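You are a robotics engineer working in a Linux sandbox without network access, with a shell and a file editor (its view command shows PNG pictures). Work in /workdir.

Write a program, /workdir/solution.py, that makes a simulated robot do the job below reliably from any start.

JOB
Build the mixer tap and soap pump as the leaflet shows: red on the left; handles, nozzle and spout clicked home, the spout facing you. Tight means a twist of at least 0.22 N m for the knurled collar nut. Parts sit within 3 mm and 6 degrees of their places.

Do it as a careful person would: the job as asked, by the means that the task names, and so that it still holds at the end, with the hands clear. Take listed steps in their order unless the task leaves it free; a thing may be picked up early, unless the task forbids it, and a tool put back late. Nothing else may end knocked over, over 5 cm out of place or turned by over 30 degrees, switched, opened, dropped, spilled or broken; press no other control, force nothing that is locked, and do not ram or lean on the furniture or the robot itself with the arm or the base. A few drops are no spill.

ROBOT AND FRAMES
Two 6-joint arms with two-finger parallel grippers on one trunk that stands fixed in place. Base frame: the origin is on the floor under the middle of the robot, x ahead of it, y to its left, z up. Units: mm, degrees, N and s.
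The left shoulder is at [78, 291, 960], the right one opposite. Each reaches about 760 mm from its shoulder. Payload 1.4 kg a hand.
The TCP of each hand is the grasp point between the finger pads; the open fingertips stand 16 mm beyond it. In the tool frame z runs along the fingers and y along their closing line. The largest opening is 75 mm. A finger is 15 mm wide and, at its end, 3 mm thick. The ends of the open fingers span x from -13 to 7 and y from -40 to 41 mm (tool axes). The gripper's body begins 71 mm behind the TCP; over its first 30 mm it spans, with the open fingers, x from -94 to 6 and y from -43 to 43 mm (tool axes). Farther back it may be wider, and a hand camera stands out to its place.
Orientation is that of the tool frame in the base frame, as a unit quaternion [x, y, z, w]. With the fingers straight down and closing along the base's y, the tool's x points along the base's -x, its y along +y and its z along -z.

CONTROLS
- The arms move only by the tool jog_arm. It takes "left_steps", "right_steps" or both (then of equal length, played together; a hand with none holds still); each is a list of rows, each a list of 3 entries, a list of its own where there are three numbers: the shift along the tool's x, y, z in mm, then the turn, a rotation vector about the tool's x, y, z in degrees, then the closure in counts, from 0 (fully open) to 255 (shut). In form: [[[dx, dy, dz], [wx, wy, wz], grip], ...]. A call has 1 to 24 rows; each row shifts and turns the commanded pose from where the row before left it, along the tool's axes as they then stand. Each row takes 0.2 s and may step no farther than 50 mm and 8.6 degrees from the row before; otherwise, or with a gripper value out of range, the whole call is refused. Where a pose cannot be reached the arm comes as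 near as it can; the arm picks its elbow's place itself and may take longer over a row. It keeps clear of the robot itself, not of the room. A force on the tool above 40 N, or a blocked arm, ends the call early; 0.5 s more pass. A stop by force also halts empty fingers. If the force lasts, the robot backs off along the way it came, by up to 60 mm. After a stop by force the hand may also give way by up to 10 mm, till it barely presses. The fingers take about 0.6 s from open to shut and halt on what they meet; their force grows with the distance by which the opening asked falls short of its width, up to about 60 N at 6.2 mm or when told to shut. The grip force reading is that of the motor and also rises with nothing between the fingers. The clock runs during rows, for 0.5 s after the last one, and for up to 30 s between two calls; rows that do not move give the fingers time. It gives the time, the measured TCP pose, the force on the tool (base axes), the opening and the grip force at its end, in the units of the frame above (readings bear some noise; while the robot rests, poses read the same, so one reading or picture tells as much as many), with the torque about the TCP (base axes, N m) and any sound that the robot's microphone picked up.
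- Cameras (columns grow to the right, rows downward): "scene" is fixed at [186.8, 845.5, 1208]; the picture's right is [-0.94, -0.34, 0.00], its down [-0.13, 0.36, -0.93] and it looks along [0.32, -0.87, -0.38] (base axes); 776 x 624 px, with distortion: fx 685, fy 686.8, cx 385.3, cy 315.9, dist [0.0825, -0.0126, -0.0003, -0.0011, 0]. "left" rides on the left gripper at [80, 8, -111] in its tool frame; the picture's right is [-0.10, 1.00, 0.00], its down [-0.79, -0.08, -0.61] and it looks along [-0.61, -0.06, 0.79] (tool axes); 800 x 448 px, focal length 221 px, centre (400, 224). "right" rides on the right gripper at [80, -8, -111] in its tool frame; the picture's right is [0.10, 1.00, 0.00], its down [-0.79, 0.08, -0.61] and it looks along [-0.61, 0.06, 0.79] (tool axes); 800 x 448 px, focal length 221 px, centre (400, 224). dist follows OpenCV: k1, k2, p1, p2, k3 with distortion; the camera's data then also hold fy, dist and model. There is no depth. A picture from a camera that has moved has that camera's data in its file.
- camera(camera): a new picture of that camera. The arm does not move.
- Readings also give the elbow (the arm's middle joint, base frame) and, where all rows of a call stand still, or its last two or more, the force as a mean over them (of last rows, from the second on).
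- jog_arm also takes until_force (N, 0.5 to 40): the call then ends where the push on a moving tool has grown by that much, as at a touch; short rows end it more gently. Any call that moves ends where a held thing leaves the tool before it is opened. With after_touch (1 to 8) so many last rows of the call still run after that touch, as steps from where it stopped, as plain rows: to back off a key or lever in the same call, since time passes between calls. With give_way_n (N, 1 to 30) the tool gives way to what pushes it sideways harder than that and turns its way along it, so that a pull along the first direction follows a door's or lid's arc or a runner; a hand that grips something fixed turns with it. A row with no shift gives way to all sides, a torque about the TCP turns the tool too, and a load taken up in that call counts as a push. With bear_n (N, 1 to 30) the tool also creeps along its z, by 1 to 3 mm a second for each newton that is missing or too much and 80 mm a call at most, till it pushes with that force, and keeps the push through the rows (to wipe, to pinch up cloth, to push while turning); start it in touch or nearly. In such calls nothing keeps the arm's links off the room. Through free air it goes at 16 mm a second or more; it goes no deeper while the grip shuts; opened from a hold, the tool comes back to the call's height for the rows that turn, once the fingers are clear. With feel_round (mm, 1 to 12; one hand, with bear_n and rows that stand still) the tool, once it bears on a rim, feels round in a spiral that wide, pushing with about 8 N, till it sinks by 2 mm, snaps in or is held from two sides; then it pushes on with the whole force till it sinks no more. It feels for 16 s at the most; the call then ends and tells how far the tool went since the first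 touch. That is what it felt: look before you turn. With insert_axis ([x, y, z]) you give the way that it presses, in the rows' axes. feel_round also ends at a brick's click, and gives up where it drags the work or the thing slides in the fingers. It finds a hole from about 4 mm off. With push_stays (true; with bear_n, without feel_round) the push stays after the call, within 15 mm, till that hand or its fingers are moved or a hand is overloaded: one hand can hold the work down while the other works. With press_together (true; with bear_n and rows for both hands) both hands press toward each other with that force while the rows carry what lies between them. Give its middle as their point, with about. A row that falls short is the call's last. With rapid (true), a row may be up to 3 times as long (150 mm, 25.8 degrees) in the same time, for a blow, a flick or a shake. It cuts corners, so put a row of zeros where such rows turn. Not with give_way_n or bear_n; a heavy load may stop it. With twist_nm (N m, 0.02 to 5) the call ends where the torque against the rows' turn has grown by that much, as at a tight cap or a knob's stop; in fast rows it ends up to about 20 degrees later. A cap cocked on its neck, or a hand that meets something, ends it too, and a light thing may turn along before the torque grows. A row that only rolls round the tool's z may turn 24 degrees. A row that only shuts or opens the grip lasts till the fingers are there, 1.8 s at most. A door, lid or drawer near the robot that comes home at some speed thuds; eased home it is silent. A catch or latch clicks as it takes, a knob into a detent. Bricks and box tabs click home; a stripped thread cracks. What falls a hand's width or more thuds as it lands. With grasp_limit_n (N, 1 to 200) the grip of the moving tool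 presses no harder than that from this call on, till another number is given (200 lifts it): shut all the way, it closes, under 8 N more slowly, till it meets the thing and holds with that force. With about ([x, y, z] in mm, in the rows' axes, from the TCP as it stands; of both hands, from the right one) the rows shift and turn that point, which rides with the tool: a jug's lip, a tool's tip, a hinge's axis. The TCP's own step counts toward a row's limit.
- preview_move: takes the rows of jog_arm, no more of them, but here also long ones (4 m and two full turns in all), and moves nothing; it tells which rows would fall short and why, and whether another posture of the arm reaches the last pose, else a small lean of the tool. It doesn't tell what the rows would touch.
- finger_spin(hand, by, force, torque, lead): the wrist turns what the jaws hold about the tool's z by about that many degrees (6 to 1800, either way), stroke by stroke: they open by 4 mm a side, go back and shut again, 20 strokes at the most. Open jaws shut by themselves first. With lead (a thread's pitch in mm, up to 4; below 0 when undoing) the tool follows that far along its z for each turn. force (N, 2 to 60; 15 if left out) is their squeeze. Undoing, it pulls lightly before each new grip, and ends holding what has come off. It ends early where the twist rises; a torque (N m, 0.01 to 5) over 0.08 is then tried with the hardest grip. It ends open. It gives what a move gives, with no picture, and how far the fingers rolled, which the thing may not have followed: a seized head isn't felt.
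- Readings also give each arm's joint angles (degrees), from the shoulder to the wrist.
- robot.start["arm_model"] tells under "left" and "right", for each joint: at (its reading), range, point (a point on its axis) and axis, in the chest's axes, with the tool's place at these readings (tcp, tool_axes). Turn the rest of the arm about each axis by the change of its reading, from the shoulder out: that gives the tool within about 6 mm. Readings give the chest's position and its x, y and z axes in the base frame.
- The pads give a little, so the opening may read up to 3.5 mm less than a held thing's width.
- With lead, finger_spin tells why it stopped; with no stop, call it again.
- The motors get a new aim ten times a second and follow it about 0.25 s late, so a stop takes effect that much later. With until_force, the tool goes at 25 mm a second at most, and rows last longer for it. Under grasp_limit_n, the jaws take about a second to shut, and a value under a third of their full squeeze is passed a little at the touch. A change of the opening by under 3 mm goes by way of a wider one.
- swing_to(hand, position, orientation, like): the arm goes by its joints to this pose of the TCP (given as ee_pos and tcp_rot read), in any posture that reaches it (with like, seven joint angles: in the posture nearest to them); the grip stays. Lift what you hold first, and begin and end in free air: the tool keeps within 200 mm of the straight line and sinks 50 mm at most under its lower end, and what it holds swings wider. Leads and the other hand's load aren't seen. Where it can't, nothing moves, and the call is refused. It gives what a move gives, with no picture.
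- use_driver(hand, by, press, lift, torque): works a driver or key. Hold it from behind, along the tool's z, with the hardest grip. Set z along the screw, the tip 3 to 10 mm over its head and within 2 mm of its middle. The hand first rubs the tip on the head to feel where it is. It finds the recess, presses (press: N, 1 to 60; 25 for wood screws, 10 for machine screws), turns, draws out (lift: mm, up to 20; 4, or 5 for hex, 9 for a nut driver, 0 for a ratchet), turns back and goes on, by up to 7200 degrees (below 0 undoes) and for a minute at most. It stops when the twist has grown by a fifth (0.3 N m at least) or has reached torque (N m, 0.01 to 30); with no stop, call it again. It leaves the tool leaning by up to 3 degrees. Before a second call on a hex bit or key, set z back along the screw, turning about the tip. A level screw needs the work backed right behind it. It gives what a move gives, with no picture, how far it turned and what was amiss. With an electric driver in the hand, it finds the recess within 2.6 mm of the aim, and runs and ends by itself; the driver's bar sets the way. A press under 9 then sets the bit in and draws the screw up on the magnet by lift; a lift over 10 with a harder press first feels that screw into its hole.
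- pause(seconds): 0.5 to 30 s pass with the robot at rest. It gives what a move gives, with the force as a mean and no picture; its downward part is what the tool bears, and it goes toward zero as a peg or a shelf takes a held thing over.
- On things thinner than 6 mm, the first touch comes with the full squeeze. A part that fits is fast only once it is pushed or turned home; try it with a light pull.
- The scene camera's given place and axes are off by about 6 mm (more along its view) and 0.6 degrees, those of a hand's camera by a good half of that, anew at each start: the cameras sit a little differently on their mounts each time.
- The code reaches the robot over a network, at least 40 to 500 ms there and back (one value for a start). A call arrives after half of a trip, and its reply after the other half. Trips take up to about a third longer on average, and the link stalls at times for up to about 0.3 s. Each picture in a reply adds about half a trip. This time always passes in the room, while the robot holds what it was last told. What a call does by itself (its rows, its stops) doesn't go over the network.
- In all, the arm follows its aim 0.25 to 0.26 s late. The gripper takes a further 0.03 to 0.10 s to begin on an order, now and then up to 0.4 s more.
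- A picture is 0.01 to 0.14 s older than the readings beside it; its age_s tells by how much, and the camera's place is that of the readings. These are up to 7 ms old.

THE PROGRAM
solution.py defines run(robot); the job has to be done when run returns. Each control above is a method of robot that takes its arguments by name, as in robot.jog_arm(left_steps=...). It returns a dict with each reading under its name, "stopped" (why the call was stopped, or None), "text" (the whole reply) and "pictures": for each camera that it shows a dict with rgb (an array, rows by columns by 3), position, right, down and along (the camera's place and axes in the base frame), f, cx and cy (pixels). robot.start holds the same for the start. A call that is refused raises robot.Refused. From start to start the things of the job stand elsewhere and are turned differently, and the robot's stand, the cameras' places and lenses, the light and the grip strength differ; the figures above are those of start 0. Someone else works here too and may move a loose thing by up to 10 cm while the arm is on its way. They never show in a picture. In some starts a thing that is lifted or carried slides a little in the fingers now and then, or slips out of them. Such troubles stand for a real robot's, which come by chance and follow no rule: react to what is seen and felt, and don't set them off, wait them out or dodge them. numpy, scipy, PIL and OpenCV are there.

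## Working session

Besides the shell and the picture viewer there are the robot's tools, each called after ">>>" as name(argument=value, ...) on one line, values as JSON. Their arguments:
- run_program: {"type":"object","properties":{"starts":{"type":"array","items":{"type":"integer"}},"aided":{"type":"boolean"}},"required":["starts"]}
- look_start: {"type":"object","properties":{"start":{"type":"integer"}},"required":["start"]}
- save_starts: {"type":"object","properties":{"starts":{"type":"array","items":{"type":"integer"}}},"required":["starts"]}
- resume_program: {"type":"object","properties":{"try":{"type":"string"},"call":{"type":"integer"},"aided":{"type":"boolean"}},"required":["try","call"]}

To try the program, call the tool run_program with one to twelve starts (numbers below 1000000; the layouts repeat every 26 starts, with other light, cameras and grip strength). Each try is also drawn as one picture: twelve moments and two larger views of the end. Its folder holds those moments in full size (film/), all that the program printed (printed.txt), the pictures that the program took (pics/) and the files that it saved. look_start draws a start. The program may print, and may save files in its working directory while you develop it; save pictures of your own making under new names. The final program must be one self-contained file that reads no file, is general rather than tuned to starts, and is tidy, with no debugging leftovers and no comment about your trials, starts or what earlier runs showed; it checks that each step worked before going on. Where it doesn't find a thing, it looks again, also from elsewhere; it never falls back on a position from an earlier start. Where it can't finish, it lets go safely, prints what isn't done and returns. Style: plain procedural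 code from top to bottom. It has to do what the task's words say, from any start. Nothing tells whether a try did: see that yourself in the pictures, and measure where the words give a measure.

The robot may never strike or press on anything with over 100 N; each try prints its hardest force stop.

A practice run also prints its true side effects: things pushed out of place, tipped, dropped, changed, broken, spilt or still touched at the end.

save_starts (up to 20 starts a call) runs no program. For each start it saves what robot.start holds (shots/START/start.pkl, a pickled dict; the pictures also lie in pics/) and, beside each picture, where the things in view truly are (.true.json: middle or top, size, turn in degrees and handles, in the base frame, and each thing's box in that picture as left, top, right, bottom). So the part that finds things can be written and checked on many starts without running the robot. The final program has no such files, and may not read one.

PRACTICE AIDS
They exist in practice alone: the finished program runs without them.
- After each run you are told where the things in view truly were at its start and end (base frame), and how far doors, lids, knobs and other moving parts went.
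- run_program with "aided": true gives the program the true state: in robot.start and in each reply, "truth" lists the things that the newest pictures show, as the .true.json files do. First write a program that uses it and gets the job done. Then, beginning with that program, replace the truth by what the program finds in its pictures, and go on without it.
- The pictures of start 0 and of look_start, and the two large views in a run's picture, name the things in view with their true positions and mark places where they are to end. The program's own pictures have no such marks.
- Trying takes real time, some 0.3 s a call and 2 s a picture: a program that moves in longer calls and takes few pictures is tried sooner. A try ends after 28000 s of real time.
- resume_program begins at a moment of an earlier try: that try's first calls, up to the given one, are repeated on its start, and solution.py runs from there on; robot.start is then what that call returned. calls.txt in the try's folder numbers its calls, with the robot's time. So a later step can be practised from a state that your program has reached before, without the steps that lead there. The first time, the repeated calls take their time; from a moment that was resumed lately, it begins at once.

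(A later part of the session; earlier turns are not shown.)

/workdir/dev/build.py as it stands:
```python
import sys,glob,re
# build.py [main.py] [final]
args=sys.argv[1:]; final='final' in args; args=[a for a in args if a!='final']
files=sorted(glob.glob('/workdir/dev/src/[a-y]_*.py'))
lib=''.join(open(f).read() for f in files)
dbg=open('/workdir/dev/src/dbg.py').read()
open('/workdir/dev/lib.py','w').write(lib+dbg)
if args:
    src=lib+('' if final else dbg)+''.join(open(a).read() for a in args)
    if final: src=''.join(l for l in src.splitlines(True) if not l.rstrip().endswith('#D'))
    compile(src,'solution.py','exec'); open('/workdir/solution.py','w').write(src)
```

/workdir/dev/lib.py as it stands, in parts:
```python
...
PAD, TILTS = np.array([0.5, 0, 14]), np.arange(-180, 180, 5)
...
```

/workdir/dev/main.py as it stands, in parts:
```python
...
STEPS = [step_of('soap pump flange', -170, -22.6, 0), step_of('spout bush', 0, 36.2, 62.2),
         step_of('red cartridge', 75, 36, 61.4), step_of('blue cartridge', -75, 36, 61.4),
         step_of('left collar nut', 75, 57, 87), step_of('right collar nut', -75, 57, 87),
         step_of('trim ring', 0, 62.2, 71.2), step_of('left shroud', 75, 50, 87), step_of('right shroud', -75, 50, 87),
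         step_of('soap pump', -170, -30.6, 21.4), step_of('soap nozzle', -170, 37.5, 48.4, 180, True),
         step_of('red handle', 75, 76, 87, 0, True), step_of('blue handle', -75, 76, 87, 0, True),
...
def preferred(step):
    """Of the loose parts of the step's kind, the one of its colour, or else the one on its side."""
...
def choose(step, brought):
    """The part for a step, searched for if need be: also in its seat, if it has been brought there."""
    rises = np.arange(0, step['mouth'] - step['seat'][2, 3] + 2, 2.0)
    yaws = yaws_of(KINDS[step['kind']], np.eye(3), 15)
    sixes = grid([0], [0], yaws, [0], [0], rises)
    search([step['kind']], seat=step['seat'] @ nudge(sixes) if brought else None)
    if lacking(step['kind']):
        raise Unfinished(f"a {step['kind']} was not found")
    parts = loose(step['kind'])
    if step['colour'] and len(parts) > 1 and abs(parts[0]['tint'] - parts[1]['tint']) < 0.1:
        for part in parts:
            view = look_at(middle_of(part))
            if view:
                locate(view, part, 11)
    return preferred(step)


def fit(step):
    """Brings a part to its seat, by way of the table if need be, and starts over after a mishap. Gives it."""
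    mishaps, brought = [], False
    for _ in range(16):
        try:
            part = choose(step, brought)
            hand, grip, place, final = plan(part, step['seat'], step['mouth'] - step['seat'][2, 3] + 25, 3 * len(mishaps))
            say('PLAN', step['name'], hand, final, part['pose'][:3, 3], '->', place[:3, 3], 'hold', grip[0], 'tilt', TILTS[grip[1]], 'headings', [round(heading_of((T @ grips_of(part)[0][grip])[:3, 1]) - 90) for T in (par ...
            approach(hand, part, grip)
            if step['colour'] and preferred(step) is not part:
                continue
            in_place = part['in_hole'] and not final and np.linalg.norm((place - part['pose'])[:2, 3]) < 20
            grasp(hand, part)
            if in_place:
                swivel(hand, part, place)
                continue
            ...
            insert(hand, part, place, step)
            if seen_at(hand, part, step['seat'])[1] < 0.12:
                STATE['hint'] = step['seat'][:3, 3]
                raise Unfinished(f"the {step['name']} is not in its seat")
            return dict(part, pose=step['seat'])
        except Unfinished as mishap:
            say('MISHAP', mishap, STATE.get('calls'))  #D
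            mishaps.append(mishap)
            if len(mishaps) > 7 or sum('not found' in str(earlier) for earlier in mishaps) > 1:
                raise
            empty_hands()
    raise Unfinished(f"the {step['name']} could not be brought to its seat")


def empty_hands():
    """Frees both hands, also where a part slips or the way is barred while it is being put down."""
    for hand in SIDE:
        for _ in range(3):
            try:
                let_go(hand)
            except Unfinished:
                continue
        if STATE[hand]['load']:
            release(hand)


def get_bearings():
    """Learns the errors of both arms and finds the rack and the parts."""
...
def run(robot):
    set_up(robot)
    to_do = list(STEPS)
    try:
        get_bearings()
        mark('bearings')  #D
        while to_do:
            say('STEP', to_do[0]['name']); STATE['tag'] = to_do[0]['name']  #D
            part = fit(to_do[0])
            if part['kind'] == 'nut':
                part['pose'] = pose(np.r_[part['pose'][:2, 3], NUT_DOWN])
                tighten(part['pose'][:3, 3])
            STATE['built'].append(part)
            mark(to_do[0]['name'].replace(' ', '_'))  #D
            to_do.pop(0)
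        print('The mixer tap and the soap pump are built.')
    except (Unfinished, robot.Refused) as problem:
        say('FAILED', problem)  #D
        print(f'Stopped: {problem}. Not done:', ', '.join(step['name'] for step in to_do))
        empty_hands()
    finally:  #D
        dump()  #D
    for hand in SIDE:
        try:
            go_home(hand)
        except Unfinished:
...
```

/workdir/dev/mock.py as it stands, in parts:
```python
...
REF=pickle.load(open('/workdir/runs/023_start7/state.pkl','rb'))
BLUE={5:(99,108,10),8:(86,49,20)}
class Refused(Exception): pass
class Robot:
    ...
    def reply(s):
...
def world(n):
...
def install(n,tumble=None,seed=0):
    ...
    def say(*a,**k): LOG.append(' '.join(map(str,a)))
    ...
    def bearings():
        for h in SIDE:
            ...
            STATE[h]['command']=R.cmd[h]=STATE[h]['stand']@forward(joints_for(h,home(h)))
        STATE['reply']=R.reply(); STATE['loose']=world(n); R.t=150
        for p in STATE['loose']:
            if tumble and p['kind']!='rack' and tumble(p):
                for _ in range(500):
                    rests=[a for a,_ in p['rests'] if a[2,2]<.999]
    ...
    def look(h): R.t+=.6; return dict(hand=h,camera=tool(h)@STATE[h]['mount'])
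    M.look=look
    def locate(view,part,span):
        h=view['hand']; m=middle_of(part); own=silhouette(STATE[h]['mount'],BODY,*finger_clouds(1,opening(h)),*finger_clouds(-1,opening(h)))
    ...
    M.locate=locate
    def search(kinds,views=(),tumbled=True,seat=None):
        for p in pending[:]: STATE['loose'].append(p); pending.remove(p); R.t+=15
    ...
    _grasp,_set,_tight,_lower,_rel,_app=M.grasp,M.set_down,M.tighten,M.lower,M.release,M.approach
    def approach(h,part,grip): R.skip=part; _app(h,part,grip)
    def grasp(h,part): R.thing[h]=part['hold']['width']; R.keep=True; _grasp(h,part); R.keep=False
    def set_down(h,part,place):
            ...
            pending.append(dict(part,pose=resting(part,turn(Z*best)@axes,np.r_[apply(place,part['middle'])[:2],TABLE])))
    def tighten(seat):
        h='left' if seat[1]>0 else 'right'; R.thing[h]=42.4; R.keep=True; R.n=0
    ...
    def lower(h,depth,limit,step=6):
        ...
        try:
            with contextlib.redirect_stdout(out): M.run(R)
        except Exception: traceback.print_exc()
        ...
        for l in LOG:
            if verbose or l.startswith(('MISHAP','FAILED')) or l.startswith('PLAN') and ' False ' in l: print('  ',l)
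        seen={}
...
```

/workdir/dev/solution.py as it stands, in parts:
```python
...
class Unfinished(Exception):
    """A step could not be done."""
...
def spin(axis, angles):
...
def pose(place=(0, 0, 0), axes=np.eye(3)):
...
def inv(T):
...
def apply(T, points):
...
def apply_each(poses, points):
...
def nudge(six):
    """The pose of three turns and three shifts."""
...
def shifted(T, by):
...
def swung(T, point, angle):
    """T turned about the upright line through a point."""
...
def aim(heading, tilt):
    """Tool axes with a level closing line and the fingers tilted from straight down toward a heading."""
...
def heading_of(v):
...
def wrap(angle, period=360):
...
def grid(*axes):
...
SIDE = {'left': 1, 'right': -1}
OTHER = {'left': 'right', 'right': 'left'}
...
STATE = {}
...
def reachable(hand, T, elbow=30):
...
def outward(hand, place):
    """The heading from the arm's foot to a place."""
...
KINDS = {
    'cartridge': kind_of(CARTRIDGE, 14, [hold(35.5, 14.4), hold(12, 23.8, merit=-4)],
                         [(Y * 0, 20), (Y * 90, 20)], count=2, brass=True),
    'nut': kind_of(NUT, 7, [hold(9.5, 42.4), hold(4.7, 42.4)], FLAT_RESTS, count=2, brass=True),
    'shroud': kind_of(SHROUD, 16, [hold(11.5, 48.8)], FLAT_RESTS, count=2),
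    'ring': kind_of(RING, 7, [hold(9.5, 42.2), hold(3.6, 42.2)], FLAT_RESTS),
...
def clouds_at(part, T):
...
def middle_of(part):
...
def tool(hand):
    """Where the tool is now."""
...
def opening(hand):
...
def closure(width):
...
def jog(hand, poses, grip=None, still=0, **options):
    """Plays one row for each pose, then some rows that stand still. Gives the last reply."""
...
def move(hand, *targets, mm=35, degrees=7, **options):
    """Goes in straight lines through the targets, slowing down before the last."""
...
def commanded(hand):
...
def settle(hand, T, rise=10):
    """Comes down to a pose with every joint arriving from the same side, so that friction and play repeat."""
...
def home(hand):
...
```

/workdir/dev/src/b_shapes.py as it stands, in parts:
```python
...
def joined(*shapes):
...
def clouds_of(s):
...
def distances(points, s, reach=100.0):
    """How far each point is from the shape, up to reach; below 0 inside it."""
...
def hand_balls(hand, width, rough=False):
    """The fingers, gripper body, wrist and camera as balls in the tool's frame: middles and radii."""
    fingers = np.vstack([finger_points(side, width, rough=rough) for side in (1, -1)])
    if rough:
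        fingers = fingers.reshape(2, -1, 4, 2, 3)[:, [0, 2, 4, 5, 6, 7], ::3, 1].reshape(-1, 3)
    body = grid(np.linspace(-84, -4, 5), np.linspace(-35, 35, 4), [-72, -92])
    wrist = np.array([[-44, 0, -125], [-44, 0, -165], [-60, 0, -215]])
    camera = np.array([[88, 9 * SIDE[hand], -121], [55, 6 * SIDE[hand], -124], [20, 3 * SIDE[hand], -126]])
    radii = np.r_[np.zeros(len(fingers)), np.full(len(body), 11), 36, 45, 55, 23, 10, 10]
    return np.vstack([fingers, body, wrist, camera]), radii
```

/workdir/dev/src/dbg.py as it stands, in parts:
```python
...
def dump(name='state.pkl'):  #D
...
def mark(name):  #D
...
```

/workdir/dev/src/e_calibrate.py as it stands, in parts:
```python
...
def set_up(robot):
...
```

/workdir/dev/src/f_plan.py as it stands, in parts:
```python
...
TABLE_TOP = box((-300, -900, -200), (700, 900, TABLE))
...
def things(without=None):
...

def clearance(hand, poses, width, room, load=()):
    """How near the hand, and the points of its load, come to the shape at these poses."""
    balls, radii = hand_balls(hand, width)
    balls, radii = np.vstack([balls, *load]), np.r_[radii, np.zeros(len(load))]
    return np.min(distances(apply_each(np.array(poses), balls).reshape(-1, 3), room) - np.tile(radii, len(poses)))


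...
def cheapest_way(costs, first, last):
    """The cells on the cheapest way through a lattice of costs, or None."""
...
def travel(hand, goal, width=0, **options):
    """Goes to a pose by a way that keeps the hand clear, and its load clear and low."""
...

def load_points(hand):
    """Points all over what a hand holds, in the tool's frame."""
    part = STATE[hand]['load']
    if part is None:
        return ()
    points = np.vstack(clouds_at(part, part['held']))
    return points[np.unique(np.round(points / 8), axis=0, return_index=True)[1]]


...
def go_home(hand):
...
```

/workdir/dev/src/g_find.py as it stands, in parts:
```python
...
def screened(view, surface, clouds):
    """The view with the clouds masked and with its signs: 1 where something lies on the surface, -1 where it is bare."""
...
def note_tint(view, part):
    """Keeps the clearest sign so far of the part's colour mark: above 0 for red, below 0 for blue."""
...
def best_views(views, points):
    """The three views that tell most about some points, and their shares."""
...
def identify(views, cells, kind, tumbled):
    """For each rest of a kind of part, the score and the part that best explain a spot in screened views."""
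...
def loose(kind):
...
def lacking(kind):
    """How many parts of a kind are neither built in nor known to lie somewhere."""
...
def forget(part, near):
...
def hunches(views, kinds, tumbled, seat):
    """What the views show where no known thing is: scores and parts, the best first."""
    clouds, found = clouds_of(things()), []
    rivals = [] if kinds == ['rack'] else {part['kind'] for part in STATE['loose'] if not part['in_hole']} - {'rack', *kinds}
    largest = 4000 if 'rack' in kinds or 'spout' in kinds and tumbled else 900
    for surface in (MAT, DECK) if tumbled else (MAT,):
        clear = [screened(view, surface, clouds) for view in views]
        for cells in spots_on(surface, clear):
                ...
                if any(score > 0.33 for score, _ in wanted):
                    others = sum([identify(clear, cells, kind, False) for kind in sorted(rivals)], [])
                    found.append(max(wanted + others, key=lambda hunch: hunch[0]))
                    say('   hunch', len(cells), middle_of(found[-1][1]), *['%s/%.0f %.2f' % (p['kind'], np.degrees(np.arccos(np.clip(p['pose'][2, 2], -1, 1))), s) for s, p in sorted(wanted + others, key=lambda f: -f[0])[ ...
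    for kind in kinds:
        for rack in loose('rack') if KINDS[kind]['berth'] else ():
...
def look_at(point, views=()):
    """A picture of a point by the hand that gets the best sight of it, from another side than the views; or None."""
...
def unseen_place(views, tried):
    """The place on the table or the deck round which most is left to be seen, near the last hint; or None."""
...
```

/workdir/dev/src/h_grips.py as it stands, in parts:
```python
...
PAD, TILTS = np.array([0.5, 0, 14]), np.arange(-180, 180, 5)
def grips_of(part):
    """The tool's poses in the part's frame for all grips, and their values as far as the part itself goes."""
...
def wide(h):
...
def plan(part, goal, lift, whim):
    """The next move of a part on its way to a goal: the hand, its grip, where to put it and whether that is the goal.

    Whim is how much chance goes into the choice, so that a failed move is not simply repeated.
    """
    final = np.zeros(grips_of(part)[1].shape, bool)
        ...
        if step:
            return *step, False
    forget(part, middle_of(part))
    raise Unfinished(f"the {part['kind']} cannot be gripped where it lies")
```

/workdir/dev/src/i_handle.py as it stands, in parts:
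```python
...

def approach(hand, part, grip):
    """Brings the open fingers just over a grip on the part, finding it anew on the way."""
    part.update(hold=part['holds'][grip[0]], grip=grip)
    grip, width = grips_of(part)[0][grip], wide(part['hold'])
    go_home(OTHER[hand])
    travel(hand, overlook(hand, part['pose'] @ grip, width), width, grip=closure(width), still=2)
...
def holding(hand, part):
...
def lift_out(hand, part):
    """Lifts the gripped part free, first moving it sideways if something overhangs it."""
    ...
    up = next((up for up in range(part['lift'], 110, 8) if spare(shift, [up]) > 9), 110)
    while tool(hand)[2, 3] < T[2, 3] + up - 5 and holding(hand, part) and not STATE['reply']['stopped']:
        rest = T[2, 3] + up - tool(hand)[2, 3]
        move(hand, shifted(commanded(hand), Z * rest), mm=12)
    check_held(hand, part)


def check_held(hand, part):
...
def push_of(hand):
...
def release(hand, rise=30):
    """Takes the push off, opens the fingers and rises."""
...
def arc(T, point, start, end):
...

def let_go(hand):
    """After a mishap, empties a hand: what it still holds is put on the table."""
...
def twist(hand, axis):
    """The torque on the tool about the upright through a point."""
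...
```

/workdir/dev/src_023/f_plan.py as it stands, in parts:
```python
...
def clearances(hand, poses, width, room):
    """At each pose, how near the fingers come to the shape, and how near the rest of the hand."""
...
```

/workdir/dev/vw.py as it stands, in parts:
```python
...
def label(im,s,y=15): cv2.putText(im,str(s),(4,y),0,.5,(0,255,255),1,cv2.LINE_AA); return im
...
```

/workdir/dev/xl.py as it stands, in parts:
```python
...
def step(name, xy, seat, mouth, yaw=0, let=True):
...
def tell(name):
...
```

```bash
cd /workdir/dev; cp -r src src_024; cp main.py main_024.py; python3 - <<'E'
import re
def sub(path, old, new):
    s=open(path).read(); assert s.count(old)==1,(path,old,s.count(old)); open(path,'w').write(s.replace(old,new))
sub('src/b_shapes.py','''    if rough:
        fingers = fingers.reshape(2, -1, 4, 2, 3)[:, [0, 2, 4, 5, 6, 7], ::3, 1].reshape(-1, 3)
    body = grid(np.linspace(-84, -4, 5), np.linspace(-35, 35, 4), [-72, -92])
''','''    if rough:
        fingers = fingers.reshape(2, -1, 4, 2, 3)[:, [0, 2, 4, 5, 6, 7], ::3, 1].reshape(-1, 3)
    body = grid(np.linspace(-89, 1, 5 if rough else 8), np.linspace(-38, 38, 4 if rough else 7), [-77, -95])
    body = body[(np.abs(body[:, 0] + 44) > 44) | (np.abs(body[:, 1]) > 37)]
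''')
sub('src/b_shapes.py','np.full(len(body), 11)','np.full(len(body), 7)')

# ---- search
sub('src/g_find.py','''    clouds, found = clouds_of(things()), []
    rivals = [] if kinds == ['rack'] else {part['kind'] for part in STATE['loose'] if not part['in_hole']} - {'rack', *kinds}
''','''    room, found = things(), []
    rivals = [kind for kind, k in KINDS.items() if loose('rack') and kind not in kinds + ['rack'] and not k['berth']
              and (loose(kind) or lacking(kind))]
''')
sub('src/g_find.py',"clear = [screened(view, surface, clouds) for view in views]","clear = [screened(view, surface, clouds_of(room)) for view in views]")
sub('src/g_find.py','''                    others = sum([identify(clear, cells, kind, False) for kind in sorted(rivals)], [])
                    found.append(max(wanted + others, key=lambda hunch: hunch[0]))
                    say('   hunch', len(cells), middle_of(found[-1][1]), *['%s/%.0f %.2f' % (p['kind'], np.degrees(np.arccos(np.clip(p['pose'][2, 2], -1, 1))), s) for s, p in sorted(wanted + others, key=lambda f: -f[0])[:3]])  #D
''','''                    others = sum([identify(clear, cells, kind, False) for kind in rivals], [])
                    score, part = max(wanted + others, key=lambda hunch: hunch[0])
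                    if distances(np.vstack(clouds_at(part, part['pose'])), room).min() > -6:
                        found.append((score, part))
                        say('   hunch', len(cells), middle_of(found[-1][1]), *['%s/%.0f %.2f' % (p['kind'], np.degrees(np.arccos(np.clip(p['pose'][2, 2], -1, 1))), s) for s, p in sorted(wanted + others, key=lambda f: -f[0])[:3]])  #D
''')
s=open('src/g_find.py').read(); a=s.index('def search('); b=s.index('def locate(')
s=s[:a]+'''def remember(part, views):
    STATE['loose'].append(part)
    for view in best_views(views, middle_of(part)[None])[0] if part['count'] > 1 else ():
        note_tint(view, part)
    say('FOUND', part['kind'], part['pose'][:3, 3], 'tilt %.0f yaw %.0f tint %.2f' % (np.degrees(np.arccos(np.clip(part['pose'][2, 2], -1, 1))), heading_of(part['pose'][:3, 0]), part['tint']))  #D


def search(kinds, views=(), tumbled=True, seat=None):
    """Looks round until no part of these kinds is lacking or everything has been seen. Gives the views.

    A hunch is looked at closely, up to twice, unless it is plain. A faint one is taken when nothing better turns up.
    """
    views, tried = list(views), []
    for _ in range(40):
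        kinds = [kind for kind in kinds if lacking(kind)]
        target, faint, known = None, [], len(STATE['loose'])
        for score, part in hunches(views, kinds, tumbled, seat) if views and kinds else ():
            middle = middle_of(part)
            looks = min(2, sum(np.linalg.norm((point - middle)[:2]) < 45 for point in tried))
            plain = (0.7, 0.45, 0.4) if part['in_hole'] else (9, 0.7, 0.55) if tumbled else (0.62, 0.55, 0.5)
            twins = [other for other in loose(part['kind']) if np.linalg.norm(middle_of(other) - middle) < 130]
            if not lacking(part['kind']):
                if part['kind'] not in kinds and score > 0.7 and len(twins) == 1:
                    twins[0]['pose'] = part['pose']
            elif score > plain[looks]:
                remember(part, views)
            elif part['kind'] in kinds and looks == 2:
                faint.append(part)
            elif part['kind'] in kinds and target is None:
                target = middle
        if len(STATE['loose']) > known:
            continue
        target = unseen_place(views, tried) if target is None and kinds else target
        if target is not None:
            say('LOOK', kinds, target)  #D
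            tried.append(target)
            views += filter(None, [look_at(target, views)])
        elif faint:
            remember(faint[0], views)
        else:
            break
    return views


'''+s[b:]
open('src/g_find.py','w').write(s)

# ---- plan gives None where there is no grip
sub('src/h_grips.py','''            return *step, False
    forget(part, middle_of(part))
    raise Unfinished(f"the {part['kind']} cannot be gripped where it lies")
''','''            return *step, False
''')
sub('src/h_grips.py','''    Whim is how much chance goes into the choice, so that a failed move is not simply repeated.
''','''    Whim is how much chance goes into the choice, so that a failed move is not simply repeated. None if no grip fits.
''')

# ---- approach takes a pose and a width
sub('src/i_handle.py','''def approach(hand, part, grip):
    """Brings the open fingers just over a grip on the part, finding it anew on the way."""
    part.update(hold=part['holds'][grip[0]], grip=grip)
    grip, width = grips_of(part)[0][grip], wide(part['hold'])
''','''def approach(hand, part, grip, width):
    """Brings the fingers just over a pose in the part's frame, finding the part anew on the way."""
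''')
sub('src/i_handle.py','''    while tool(hand)[2, 3] < T[2, 3] + up - 5 and holding(hand, part) and not STATE['reply']['stopped']:
        rest = T[2, 3] + up - tool(hand)[2, 3]
        move(hand, shifted(commanded(hand), Z * rest), mm=12)
    check_held(hand, part)
''','''    for _ in range(3):
        rest = T[2, 3] + up - tool(hand)[2, 3]
        if rest > 5 and holding(hand, part) and move(hand, shifted(commanded(hand), Z * rest), mm=12)['stopped']:
            break
    check_held(hand, part)
''')
sub('src/i_handle.py','''def let_go(hand):''','''TIP = np.array([7, 0, 16])


def touch_for(part):
    """The hand whose shut fingertips have the most room on top of a part, and its pose there."""
    top = np.r_[middle_of(part)[:2], np.vstack(clouds_at(part, part['pose']))[:, 2].max()]
    room, best = joined(TABLE_TOP, things(part)), (-3, None, None)
    for hand in SIDE:
        off, tilt, roll, ahead, aside = grid(np.arange(-80, 81, 10), np.arange(25, 66, 5), [-14, -7, 0, 7, 14], [0, 5], [-6, 0, 6]).T
        heading = outward(hand, top) + off
        places = top + (spin(Z, heading) @ np.c_[ahead, aside, 0 * aside][..., None])[..., 0]
        poses = pose(places, aim(heading, tilt) @ spin(X, roll)) @ pose(-TIP)
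        good = reachable(hand, poses, 30) & reachable(hand, shifted(poses, Z * 45), 30)
        if good.any():
            values = (np.minimum(clearances(hand, poses[good], 0, room), 10)
                      + (ahead / 3 - np.abs(aside) / 3 - np.abs(roll) / 10 - np.abs(tilt - 40) / 30)[good])
            best = max(best, (values.max(), hand, poses[good][values.argmax()]), key=lambda option: option[0])
    say('   touch', round(best[0], 1), best[1])  #D
    return best[1:]


def way_out(hand, part, T):
    """The shifts along which a hand at T can slide a part over the table to where there is more room round it."""
    room, steps = things(part), np.arange(-150, 151, 6)
    shifts, middle = grid(steps, steps, [0]), middle_of(part)
    poses, points = pose(shifts) @ T, thinned(np.vstack(clouds_at(part, part['pose'])))
    spare = clearances(hand, poses, 0, room, apply(inv(T), points), rough=True)
    good = (spare > min(2, spare[len(spare) // 2] - 1)) & reachable(hand, poses, 28) & (middle[0] + shifts[:, 0] > -200)
    labels = ndimage.label(good.reshape(51, 51, 1), np.ones((3, 3, 3)))[0]
    worth = (np.minimum(distances(middle + shifts + Z * 30, room), 75) - np.linalg.norm(shifts, axis=1) / 10
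             - np.linalg.norm((middle + shifts - home(hand)[:3, 3])[:, :2], axis=1) / 5)
    last = np.unravel_index(np.argmax(np.where(labels.ravel() == labels[25, 25, 0], worth, -np.inf)), labels.shape)
    costs = np.where(good, np.square(np.maximum(12 - spare, 0) / 4), np.inf)
    way = cheapest_way(costs.reshape(labels.shape), (25, 25, 0), last)
    say('   way out', None if way is None else spare.reshape(labels.shape)[way].round())  #D
    return np.zeros((1, 3)) if way is None else shifts.reshape(51, 51, 1, 3)[way]


def drag(part):
    """Slides a part that cannot be gripped out into the open, with the shut fingertips bearing on its top."""
    hand, T = touch_for(part)
    if hand is None:
        forget(part, middle_of(part))
        raise Unfinished(f"the {part['kind']} cannot be reached where it lies")
    approach(hand, part, inv(part['pose']) @ T, 0)
    hand_now, T = touch_for(part)
    if hand_now != hand:
        return
    way = way_out(hand, part, T)
    travel(hand, shifted(T, Z * 22))
    settle(hand, shifted(T, Z * 8))
    move(hand, shifted(T, Z * 5) @ inv(tool(hand)) @ commanded(hand), mm=3, still=2)
    lower(hand, 12, 3)
    mark('touch')  #D
    for first in range(0, len(way) - 1, 4):
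        T, shifts = commanded(hand), way[first + 1:first + 5] - way[first]
        ease_off = (push_of(hand)[2] - 4) / 5
        jog(hand, [shifted(T, shift + Z * np.clip(ease_off, -1, 2)) for shift in shifts], still=2)
        tell()  #D
    move(hand, shifted(commanded(hand), Z * 40), mm=12, still=2)
    forget(part, middle_of(part) + way[-1])


def let_go(hand):''')
s=open('src/i_handle.py').read(); a=s.index('def tighten(')
s=s[:a]+'''def stroke_for(seat):
    """The hand, its pose on a nut at the start of the longest stroke that it can make, and that stroke's angle."""
    room, options = things(), []
    for hand in SIDE:
        for tilt in (30, 38, 45):
            poses = pose(seat + Z * 10.3, aim(outward(hand, seat) + np.arange(60, -61, -5), tilt)) @ pose(-PAD)
            good = reachable(hand, poses, 34) & reachable(hand, shifted(poses, Z * 50)) & (clearances(hand, poses, 55, room) > 3)
            runs = ndimage.label(good)[0]
            run = np.flatnonzero(runs == 1 + np.bincount(runs, minlength=2)[1:].argmax())
            if len(run) > 8:
                options.append((5 * len(run) - tilt + SIDE[hand] * seat[1] / 10, hand, poses[run[0]], 5 * len(run) - 5))
    if not options:
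        raise Unfinished('no hand can turn the nut')
    return max(options, key=lambda option: option[0])[1:]


def tighten(seat):
    """Screws a nut that sits on its thread down to its seat, stroke by stroke, and pulls it tight."""
    hand, start, stroke = stroke_for(seat)
    say('   stroke', hand, round(heading_of(start[:3, 1]) - 90), stroke, start[2, 2].round(2))  #D

    def regrip(T, angle, force):
        now = wrap(heading_of(commanded(hand)[:3, 1]) - heading_of(T[:3, 1]))
        jog(hand, [commanded(hand)] + arc(T, seat, now, angle), grip=closure(55))
        for limit in sorted({25, force}):
            jog(hand, [], grip=255, still=2, grasp_limit_n=limit)
        if abs(opening(hand) - 41) > 3:
            raise Unfinished('the nut is not on its thread')

    go_home(OTHER[hand])
    over = swung(shifted(start, Z * 6), seat, -5)
    travel(hand, shifted(over, Z * 45), 58, grip=closure(58), still=1)
    move(hand, over, mm=12, still=1)
    for so_far in range(0, 2900, stroke):
        T = shifted(start, Z * max(0, 6 - so_far / 240))
        regrip(T, 0, 25)
        if jog(hand, arc(T, seat, 0, -stroke), twist_nm=0.12)['stopped'] or so_far > 1600:
            regrip(T, min(0, 30 - stroke / 2), 200)
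            peak = 0
            for _ in range(min(stroke, 60) // 3):
                jog(hand, [swung(commanded(hand), seat, -3)], still=1)
                peak = max(peak, twist(hand, seat))
                if peak > 0.5:
                    break
            say('   TWIST', so_far, round(peak, 2))  #D
            if peak > 0.4:
                jog(hand, [swung(commanded(hand), seat, 2)], still=1)
                return release(hand, 45)
    raise Unfinished('the nut did not get tight')
'''
open('src/i_handle.py','w').write(s)

sub('src/f_plan.py','''def clearance(hand, poses, width, room, load=()):
    """How near the hand, and the points of its load, come to the shape at these poses."""
    balls, radii = hand_balls(hand, width)
    balls, radii = np.vstack([balls, *load]), np.r_[radii, np.zeros(len(load))]
    return np.min(distances(apply_each(np.array(poses), balls).reshape(-1, 3), room) - np.tile(radii, len(poses)))
''','''def clearances(hand, poses, width, room, load=(), rough=False):
    """How near the hand, and the points of its load, come to the shape at each of these poses."""
    balls, radii = hand_balls(hand, width, rough)
    balls, radii = np.vstack([balls, *load]), np.r_[radii, np.zeros(len(load))]
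    gaps = distances(apply_each(np.array(poses), balls).reshape(-1, 3), room)
    return np.min(gaps.reshape(len(poses), -1) - radii, 1)


def clearance(*arguments):
    return clearances(*arguments).min()
''')
sub('src/f_plan.py','''def load_points(hand):
    """Points all over what a hand holds, in the tool's frame."""
    part = STATE[hand]['load']
    if part is None:
        return ()
    points = np.vstack(clouds_at(part, part['held']))
    return points[np.unique(np.round(points / 8), axis=0, return_index=True)[1]]
''','''def thinned(points):
    return points[np.unique(np.round(points / 8), axis=0, return_index=True)[1]]


def load_points(hand):
    """Points all over what a hand holds, in the tool's frame."""
    part = STATE[hand]['load']
    return () if part is None else thinned(np.vstack(clouds_at(part, part['held'])))
''')
sub('main.py','''            hand, grip, place, final = plan(part, step['seat'], step['mouth'] - step['seat'][2, 3] + 25, 3 * len(mishaps))
''','''            next_move = plan(part, step['seat'], step['mouth'] - step['seat'][2, 3] + 25, 3 * len(mishaps))
            if next_move is None:
                say('DRAG', step['name'], part['pose'][:3, 3])  #D
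                drag(part)
                continue
            hand, grip, place, final = next_move
''')
sub('main.py','''            approach(hand, part, grip)
''','''            part.update(hold=part['holds'][grip[0]], grip=grip)
            approach(hand, part, grips_of(part)[0][grip], wide(part['hold']))
''')
sub('main.py','''    search([step['kind']], seat=step['seat'] @ nudge(sixes) if brought else None)
    if lacking(step['kind']):
''','''    seat = step['seat'] @ nudge(sixes) if brought else None
    views = search([step['kind']], seat=seat)
    if lacking(step['kind']):
        STATE['loose'] = [part for part in STATE['loose'] if part['in_hole'] or part['kind'] == 'rack']
        search([step['kind']], search(list(KINDS), views, tumbled=False)[len(views):], seat=seat)
    if lacking(step['kind']):
''')
sub('main.py','''            if len(mishaps) > 7 or sum('not found' in str(earlier) for earlier in mishaps) > 1:
''','''            if len(mishaps) > 7 or 'not found' in str(mishap):
''')
sub('main.py','except (Unfinished, robot.Refused) as problem:\n        say(\'FAILED\', problem)  #D','except Exception as problem:\n        import traceback; say(\'FAILED\', problem, \'\' if isinstance(problem, Unfinished) else traceback.format_exc())  #D')
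open('src/dbg.py','a').write('''def tell(name='handle'):  #D
    for t in STATE['reply'].get('truth', []):  #D
        if name in t['name'] and 'centre' in t: say('      TRUTH', t['name'], np.array(t['centre']) - [540, 15, 795], 'tilt', t.get('tilt'), 'yaw', t.get('yaw'))  #D
''')
sub('mock.py','def approach(h,part,grip): R.skip=part; _app(h,part,grip)','''def approach(h,part,*a): R.skip=part; _app(h,part,*a)
    _drag=M.drag
    def drag(part):
        _drag(part)
        if not any(p is part for p in STATE['loose']): pending.append(dict(part,pose=shifted(part['pose'],STATE['hint']-middle_of(part))))
    M.drag=drag''')
sub('mock.py',"l.startswith(('MISHAP','FAILED'))","l.startswith(('MISHAP','FAILED','DRAG','   touch','   way','   stroke'))")
sub('mock.py',"BLUE={5:(99,108,10),8:(86,49,20)}","BLUE={5:(99,108,-45),8:(86,49,24),4:(62,176,23),6:(76,212,35),11:(94,180,47)}")
sub('mock.py',"        STATE['reply']=R.reply(); STATE['loose']=world(n); R.t=150\n","""        STATE['reply']=R.reply(); STATE['loose']=world(n); R.t=150
        for _ in range(int(os.environ.get('SKIP',0))):
            st=M.STEPS.pop(0); p=M.preferred(st); forget(p,0); STATE['built'].append(dict(p,pose=st['seat']))
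""")
sub('mock.py',"M.run(R)","M.STEPS=Late(M.STEPS); M.run(R)")
sub('mock.py',"LOG=[]\n","LOG=[]\nclass Late(list):\n    def __iter__(s): return iter(s[int(os.environ.get('SKIP',0)):])\n")
E
cat > mk.sh <<'E'
cd /workdir/dev; python3 build.py main.py && cp /workdir/solution.py solution.py
E
sh mk.sh; export OMP_NUM_THREADS=1 OPENBLAS_NUM_THREADS=1; (SKIP=11 python3 mock.py plain 0 2 1 > m1.txt 2>&1 &); SKIP=11 python3 mock.py plain 5 8 18 2>&1 | cut -c1-220; cat m1.txt | cut -c1-220
```

```text
===== 5 The mixer tap and the soap pump are built. robot time 435 calls 111 cpu 20 longest 3.4
   PLAN red handle left False [169. 267. -65.] -> [-195.  -50.  -65.] hold 2 tilt 40 headings [28, -60] lean 0
   DRAG blue handle [ 99. 108. -65.]
      touch 11.5 left
      touch 11.5 left
      way out [ 5.  7.  7.  7.  8.  9. 12. 12. 15. 14. 14. 14. 14. 14. 20. 26. 31. 36. 41. 45. 45. 45. 45. 45. 45. 45. 45. 45. 45. 45. 45.]
   PLAN spout right False [ -26. -290.  -59.] -> [ -26. -290.  -59.] hold 0 tilt 35 headings [-40, 60] lean 0
===== 8 The mixer tap and the soap pump are built. robot time 449 calls 115 cpu 22 longest 4.7
   PLAN red handle left False [155. 249. -65.] -> [-195.  -50.  -65.] hold 2 tilt 35 headings [21, -60] lean 0
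   DRAG blue handle [ 86.  49. -65.]
      touch 2.9 left
      touch 2.9 left
      way out [ 5.  6.  6.  6.  4.  5.  4.  4.  4.  4.  4.  6.  6.  8.  9. 13. 14. 12. 12. 15. 15. 15. 18. 17. 17. 17. 17. 17. 17. 17. 17. 17. 17. 17. 17. 17. 17. 23. 27. 32. 37. 43. 45.]
   PLAN spout right False [ -26. -290.  -59.] -> [ -26. -290.  -59.] hold 0 tilt 35 headings [-40, 60] lean 0
===== 18 The mixer tap and the soap pump are built. robot time 387 calls 96 cpu 17 longest 2.5
   PLAN blue handle left False [106. 143. -65.] -> [-153.    0.  -65.] hold 2 tilt 30 headings [-23, -30] lean 0
   PLAN spout right False [ -26. -290.  -59.] -> [ -26. -290.  -59.] hold 0 tilt 35 headings [-40, 60] lean 0
===== 0 The mixer tap and the soap pump are built. robot time 407 calls 98 cpu 19 longest 3.6
   DRAG blue handle [106.  84. -65.]
      touch 11.7 left
      touch 11.7 left
      way out [11.  9.  9.  7.  7.  7.  7.  7. 10. 14. 13. 15. 15. 15. 15. 14. 15. 12. 16. 16. 14. 16. 14. 20. 26. 33. 40. 45. 45. 45. 45. 45. 45. 45.]
   PLAN spout right False [ -26. -290.  -59.] -> [ -26. -290.  -59.] hold 0 tilt 35 headings [-40, 60] lean 0
===== 2 The mixer tap and the soap pump are built. robot time 406 calls 98 cpu 19 longest 3.6
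   DRAG blue handle [101.  89. -65.]
      touch 11.7 left
      touch 11.7 left
      way out [ 6.  7.  9.  9.  9.  9.  9.  9.  9. 13. 13. 15. 17. 16. 16. 16. 16. 16. 16. 13. 17. 16. 22. 29. 37. 44. 45. 45. 45. 45. 45. 45. 45. 45.]
   PLAN spout right False [ -26. -290.  -59.] -> [ -26. -290.  -59.] hold 0 tilt 35 headings [-40, 60] lean 0
===== 1 The mixer tap and the soap pump are built. robot time 380 calls 95 cpu 13 longest 1.9
   PLAN blue handle left False [ 84. 159. -65.] -> [-195.  -50.  -65.] hold 2 tilt 30 headings [-36, -60] lean 0
   PLAN spout right False [ -26. -290.  -59.] -> [ -26. -290.  -59.] hold 0 tilt 35 headings [-40, 60] lean 0
```

```bash
cd /workdir/dev; export OMP_NUM_THREADS=1 OPENBLAS_NUM_THREADS=1; (python3 mock.py plain 11 > m1.txt 2>&1 &); python3 mock.py plain 3 2>&1 | cut -c1-220; sleep 5; cat m1.txt | cut -c1-220; cat lg.sh rep.sh
```

```text
===== 3 The mixer tap and the soap pump are built. robot time 1287 calls 446 cpu 50 longest 1.3
      stroke left 37 120 -0.87
      stroke right 87 120 -0.87
   PLAN soap nozzle right False [  25.21 -431.6   -65.  ] -> [-153.    0.  -65.] hold 0 tilt 30 headings [-13, -260] lean 0
   PLAN spout right False [ -26. -290.  -59.] -> [ -26. -290.  -59.] hold 0 tilt 35 headings [-40, 60] lean 0
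===== 11 The mixer tap and the soap pump are built. robot time 1323 calls 465 cpu 54 longest 1.9
      stroke left 22 110 -0.71
      stroke right 77 120 -0.87
   MISHAP the right arm has no clear way None
   PLAN blue handle left False [ 94. 180. -65.] -> [-153.    0.  -65.] hold 0 tilt 35 headings [-43, -60] lean 0
   PLAN spout right False [ -26. -290.  -59.] -> [ -26. -290.  -59.] hold 0 tilt 35 headings [-40, 60] lean 0
   ! soap nozzle CLEAR lift_out 1 -4.9
#!/bin/bash
# lg.sh run : compact log
d=$(ls -d /workdir/runs/$1* | head -1); sed -e 's/ lag \[[^]]*\]//; s/ M \[[^]]*\]//; s/  */ /g; s/\[ /[/g' $d/log.txt | cut -c1-${2:-200}; cat $d/printed.txt | tail -20
#!/bin/bash
for d in /workdir/runs/$1*; do echo == $(basename $d); /workdir/dev/lg.sh $(basename $d) 260 | grep -E "${2:-STEP|PLAN|BASE|TRUTH|held|stopped|twist|locate|Error|reach}" | cut -c1-${3:-130}; tail -3 $d/printed.txt; done
```

```bash
cd /workdir/dev; export OMP_NUM_THREADS=1 OPENBLAS_NUM_THREADS=1; (SKIP=10 python3 mock.py plain 11 v > m1.txt 2>&1 &)
cat > e1.py <<'E'


def run(robot):
    set_up(robot)
    try:
        get_bearings()
        mark('bearings')
        for t in robot.start['truth'] + STATE['reply']['truth']: pass
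        for step in (STEPS[12], STEPS[11]):
            say('STEP', step['name']); STATE['tag'] = step['name']
            for _ in range(5):
                try:
                    part = choose(step, False)
                    next_move = plan(part, step['seat'], 36, 0)
                    if next_move is None:
                        say('DRAG', step['name'], part['pose'][:3, 3]); drag(part); continue
                    hand, grip, place, final = next_move
                    say('PLAN', step['name'], hand, final, part['pose'][:3, 3], '->', place[:3, 3], 'hold', grip[0], 'tilt', TILTS[grip[1]])
                    if final: break
                    part.update(hold=part['holds'][grip[0]], grip=grip)
                    approach(hand, part, grips_of(part)[0][grip], wide(part['hold']))
                    grasp(hand, part); lift_out(hand, part); look(hand); tell(); set_down(hand, part, place); look(hand); tell()
                except Unfinished as mishap:
                    say('MISHAP', mishap, STATE.get('calls')); empty_hands()
    except Exception as problem:
        import traceback; say('FAILED', problem, traceback.format_exc())
    finally:
        dump()
E
sed -i 's/        tell()  #D/        look(hand); tell()  #D/' src/i_handle.py; python3 build.py main.py e1.py
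```

```text
(no output)
```

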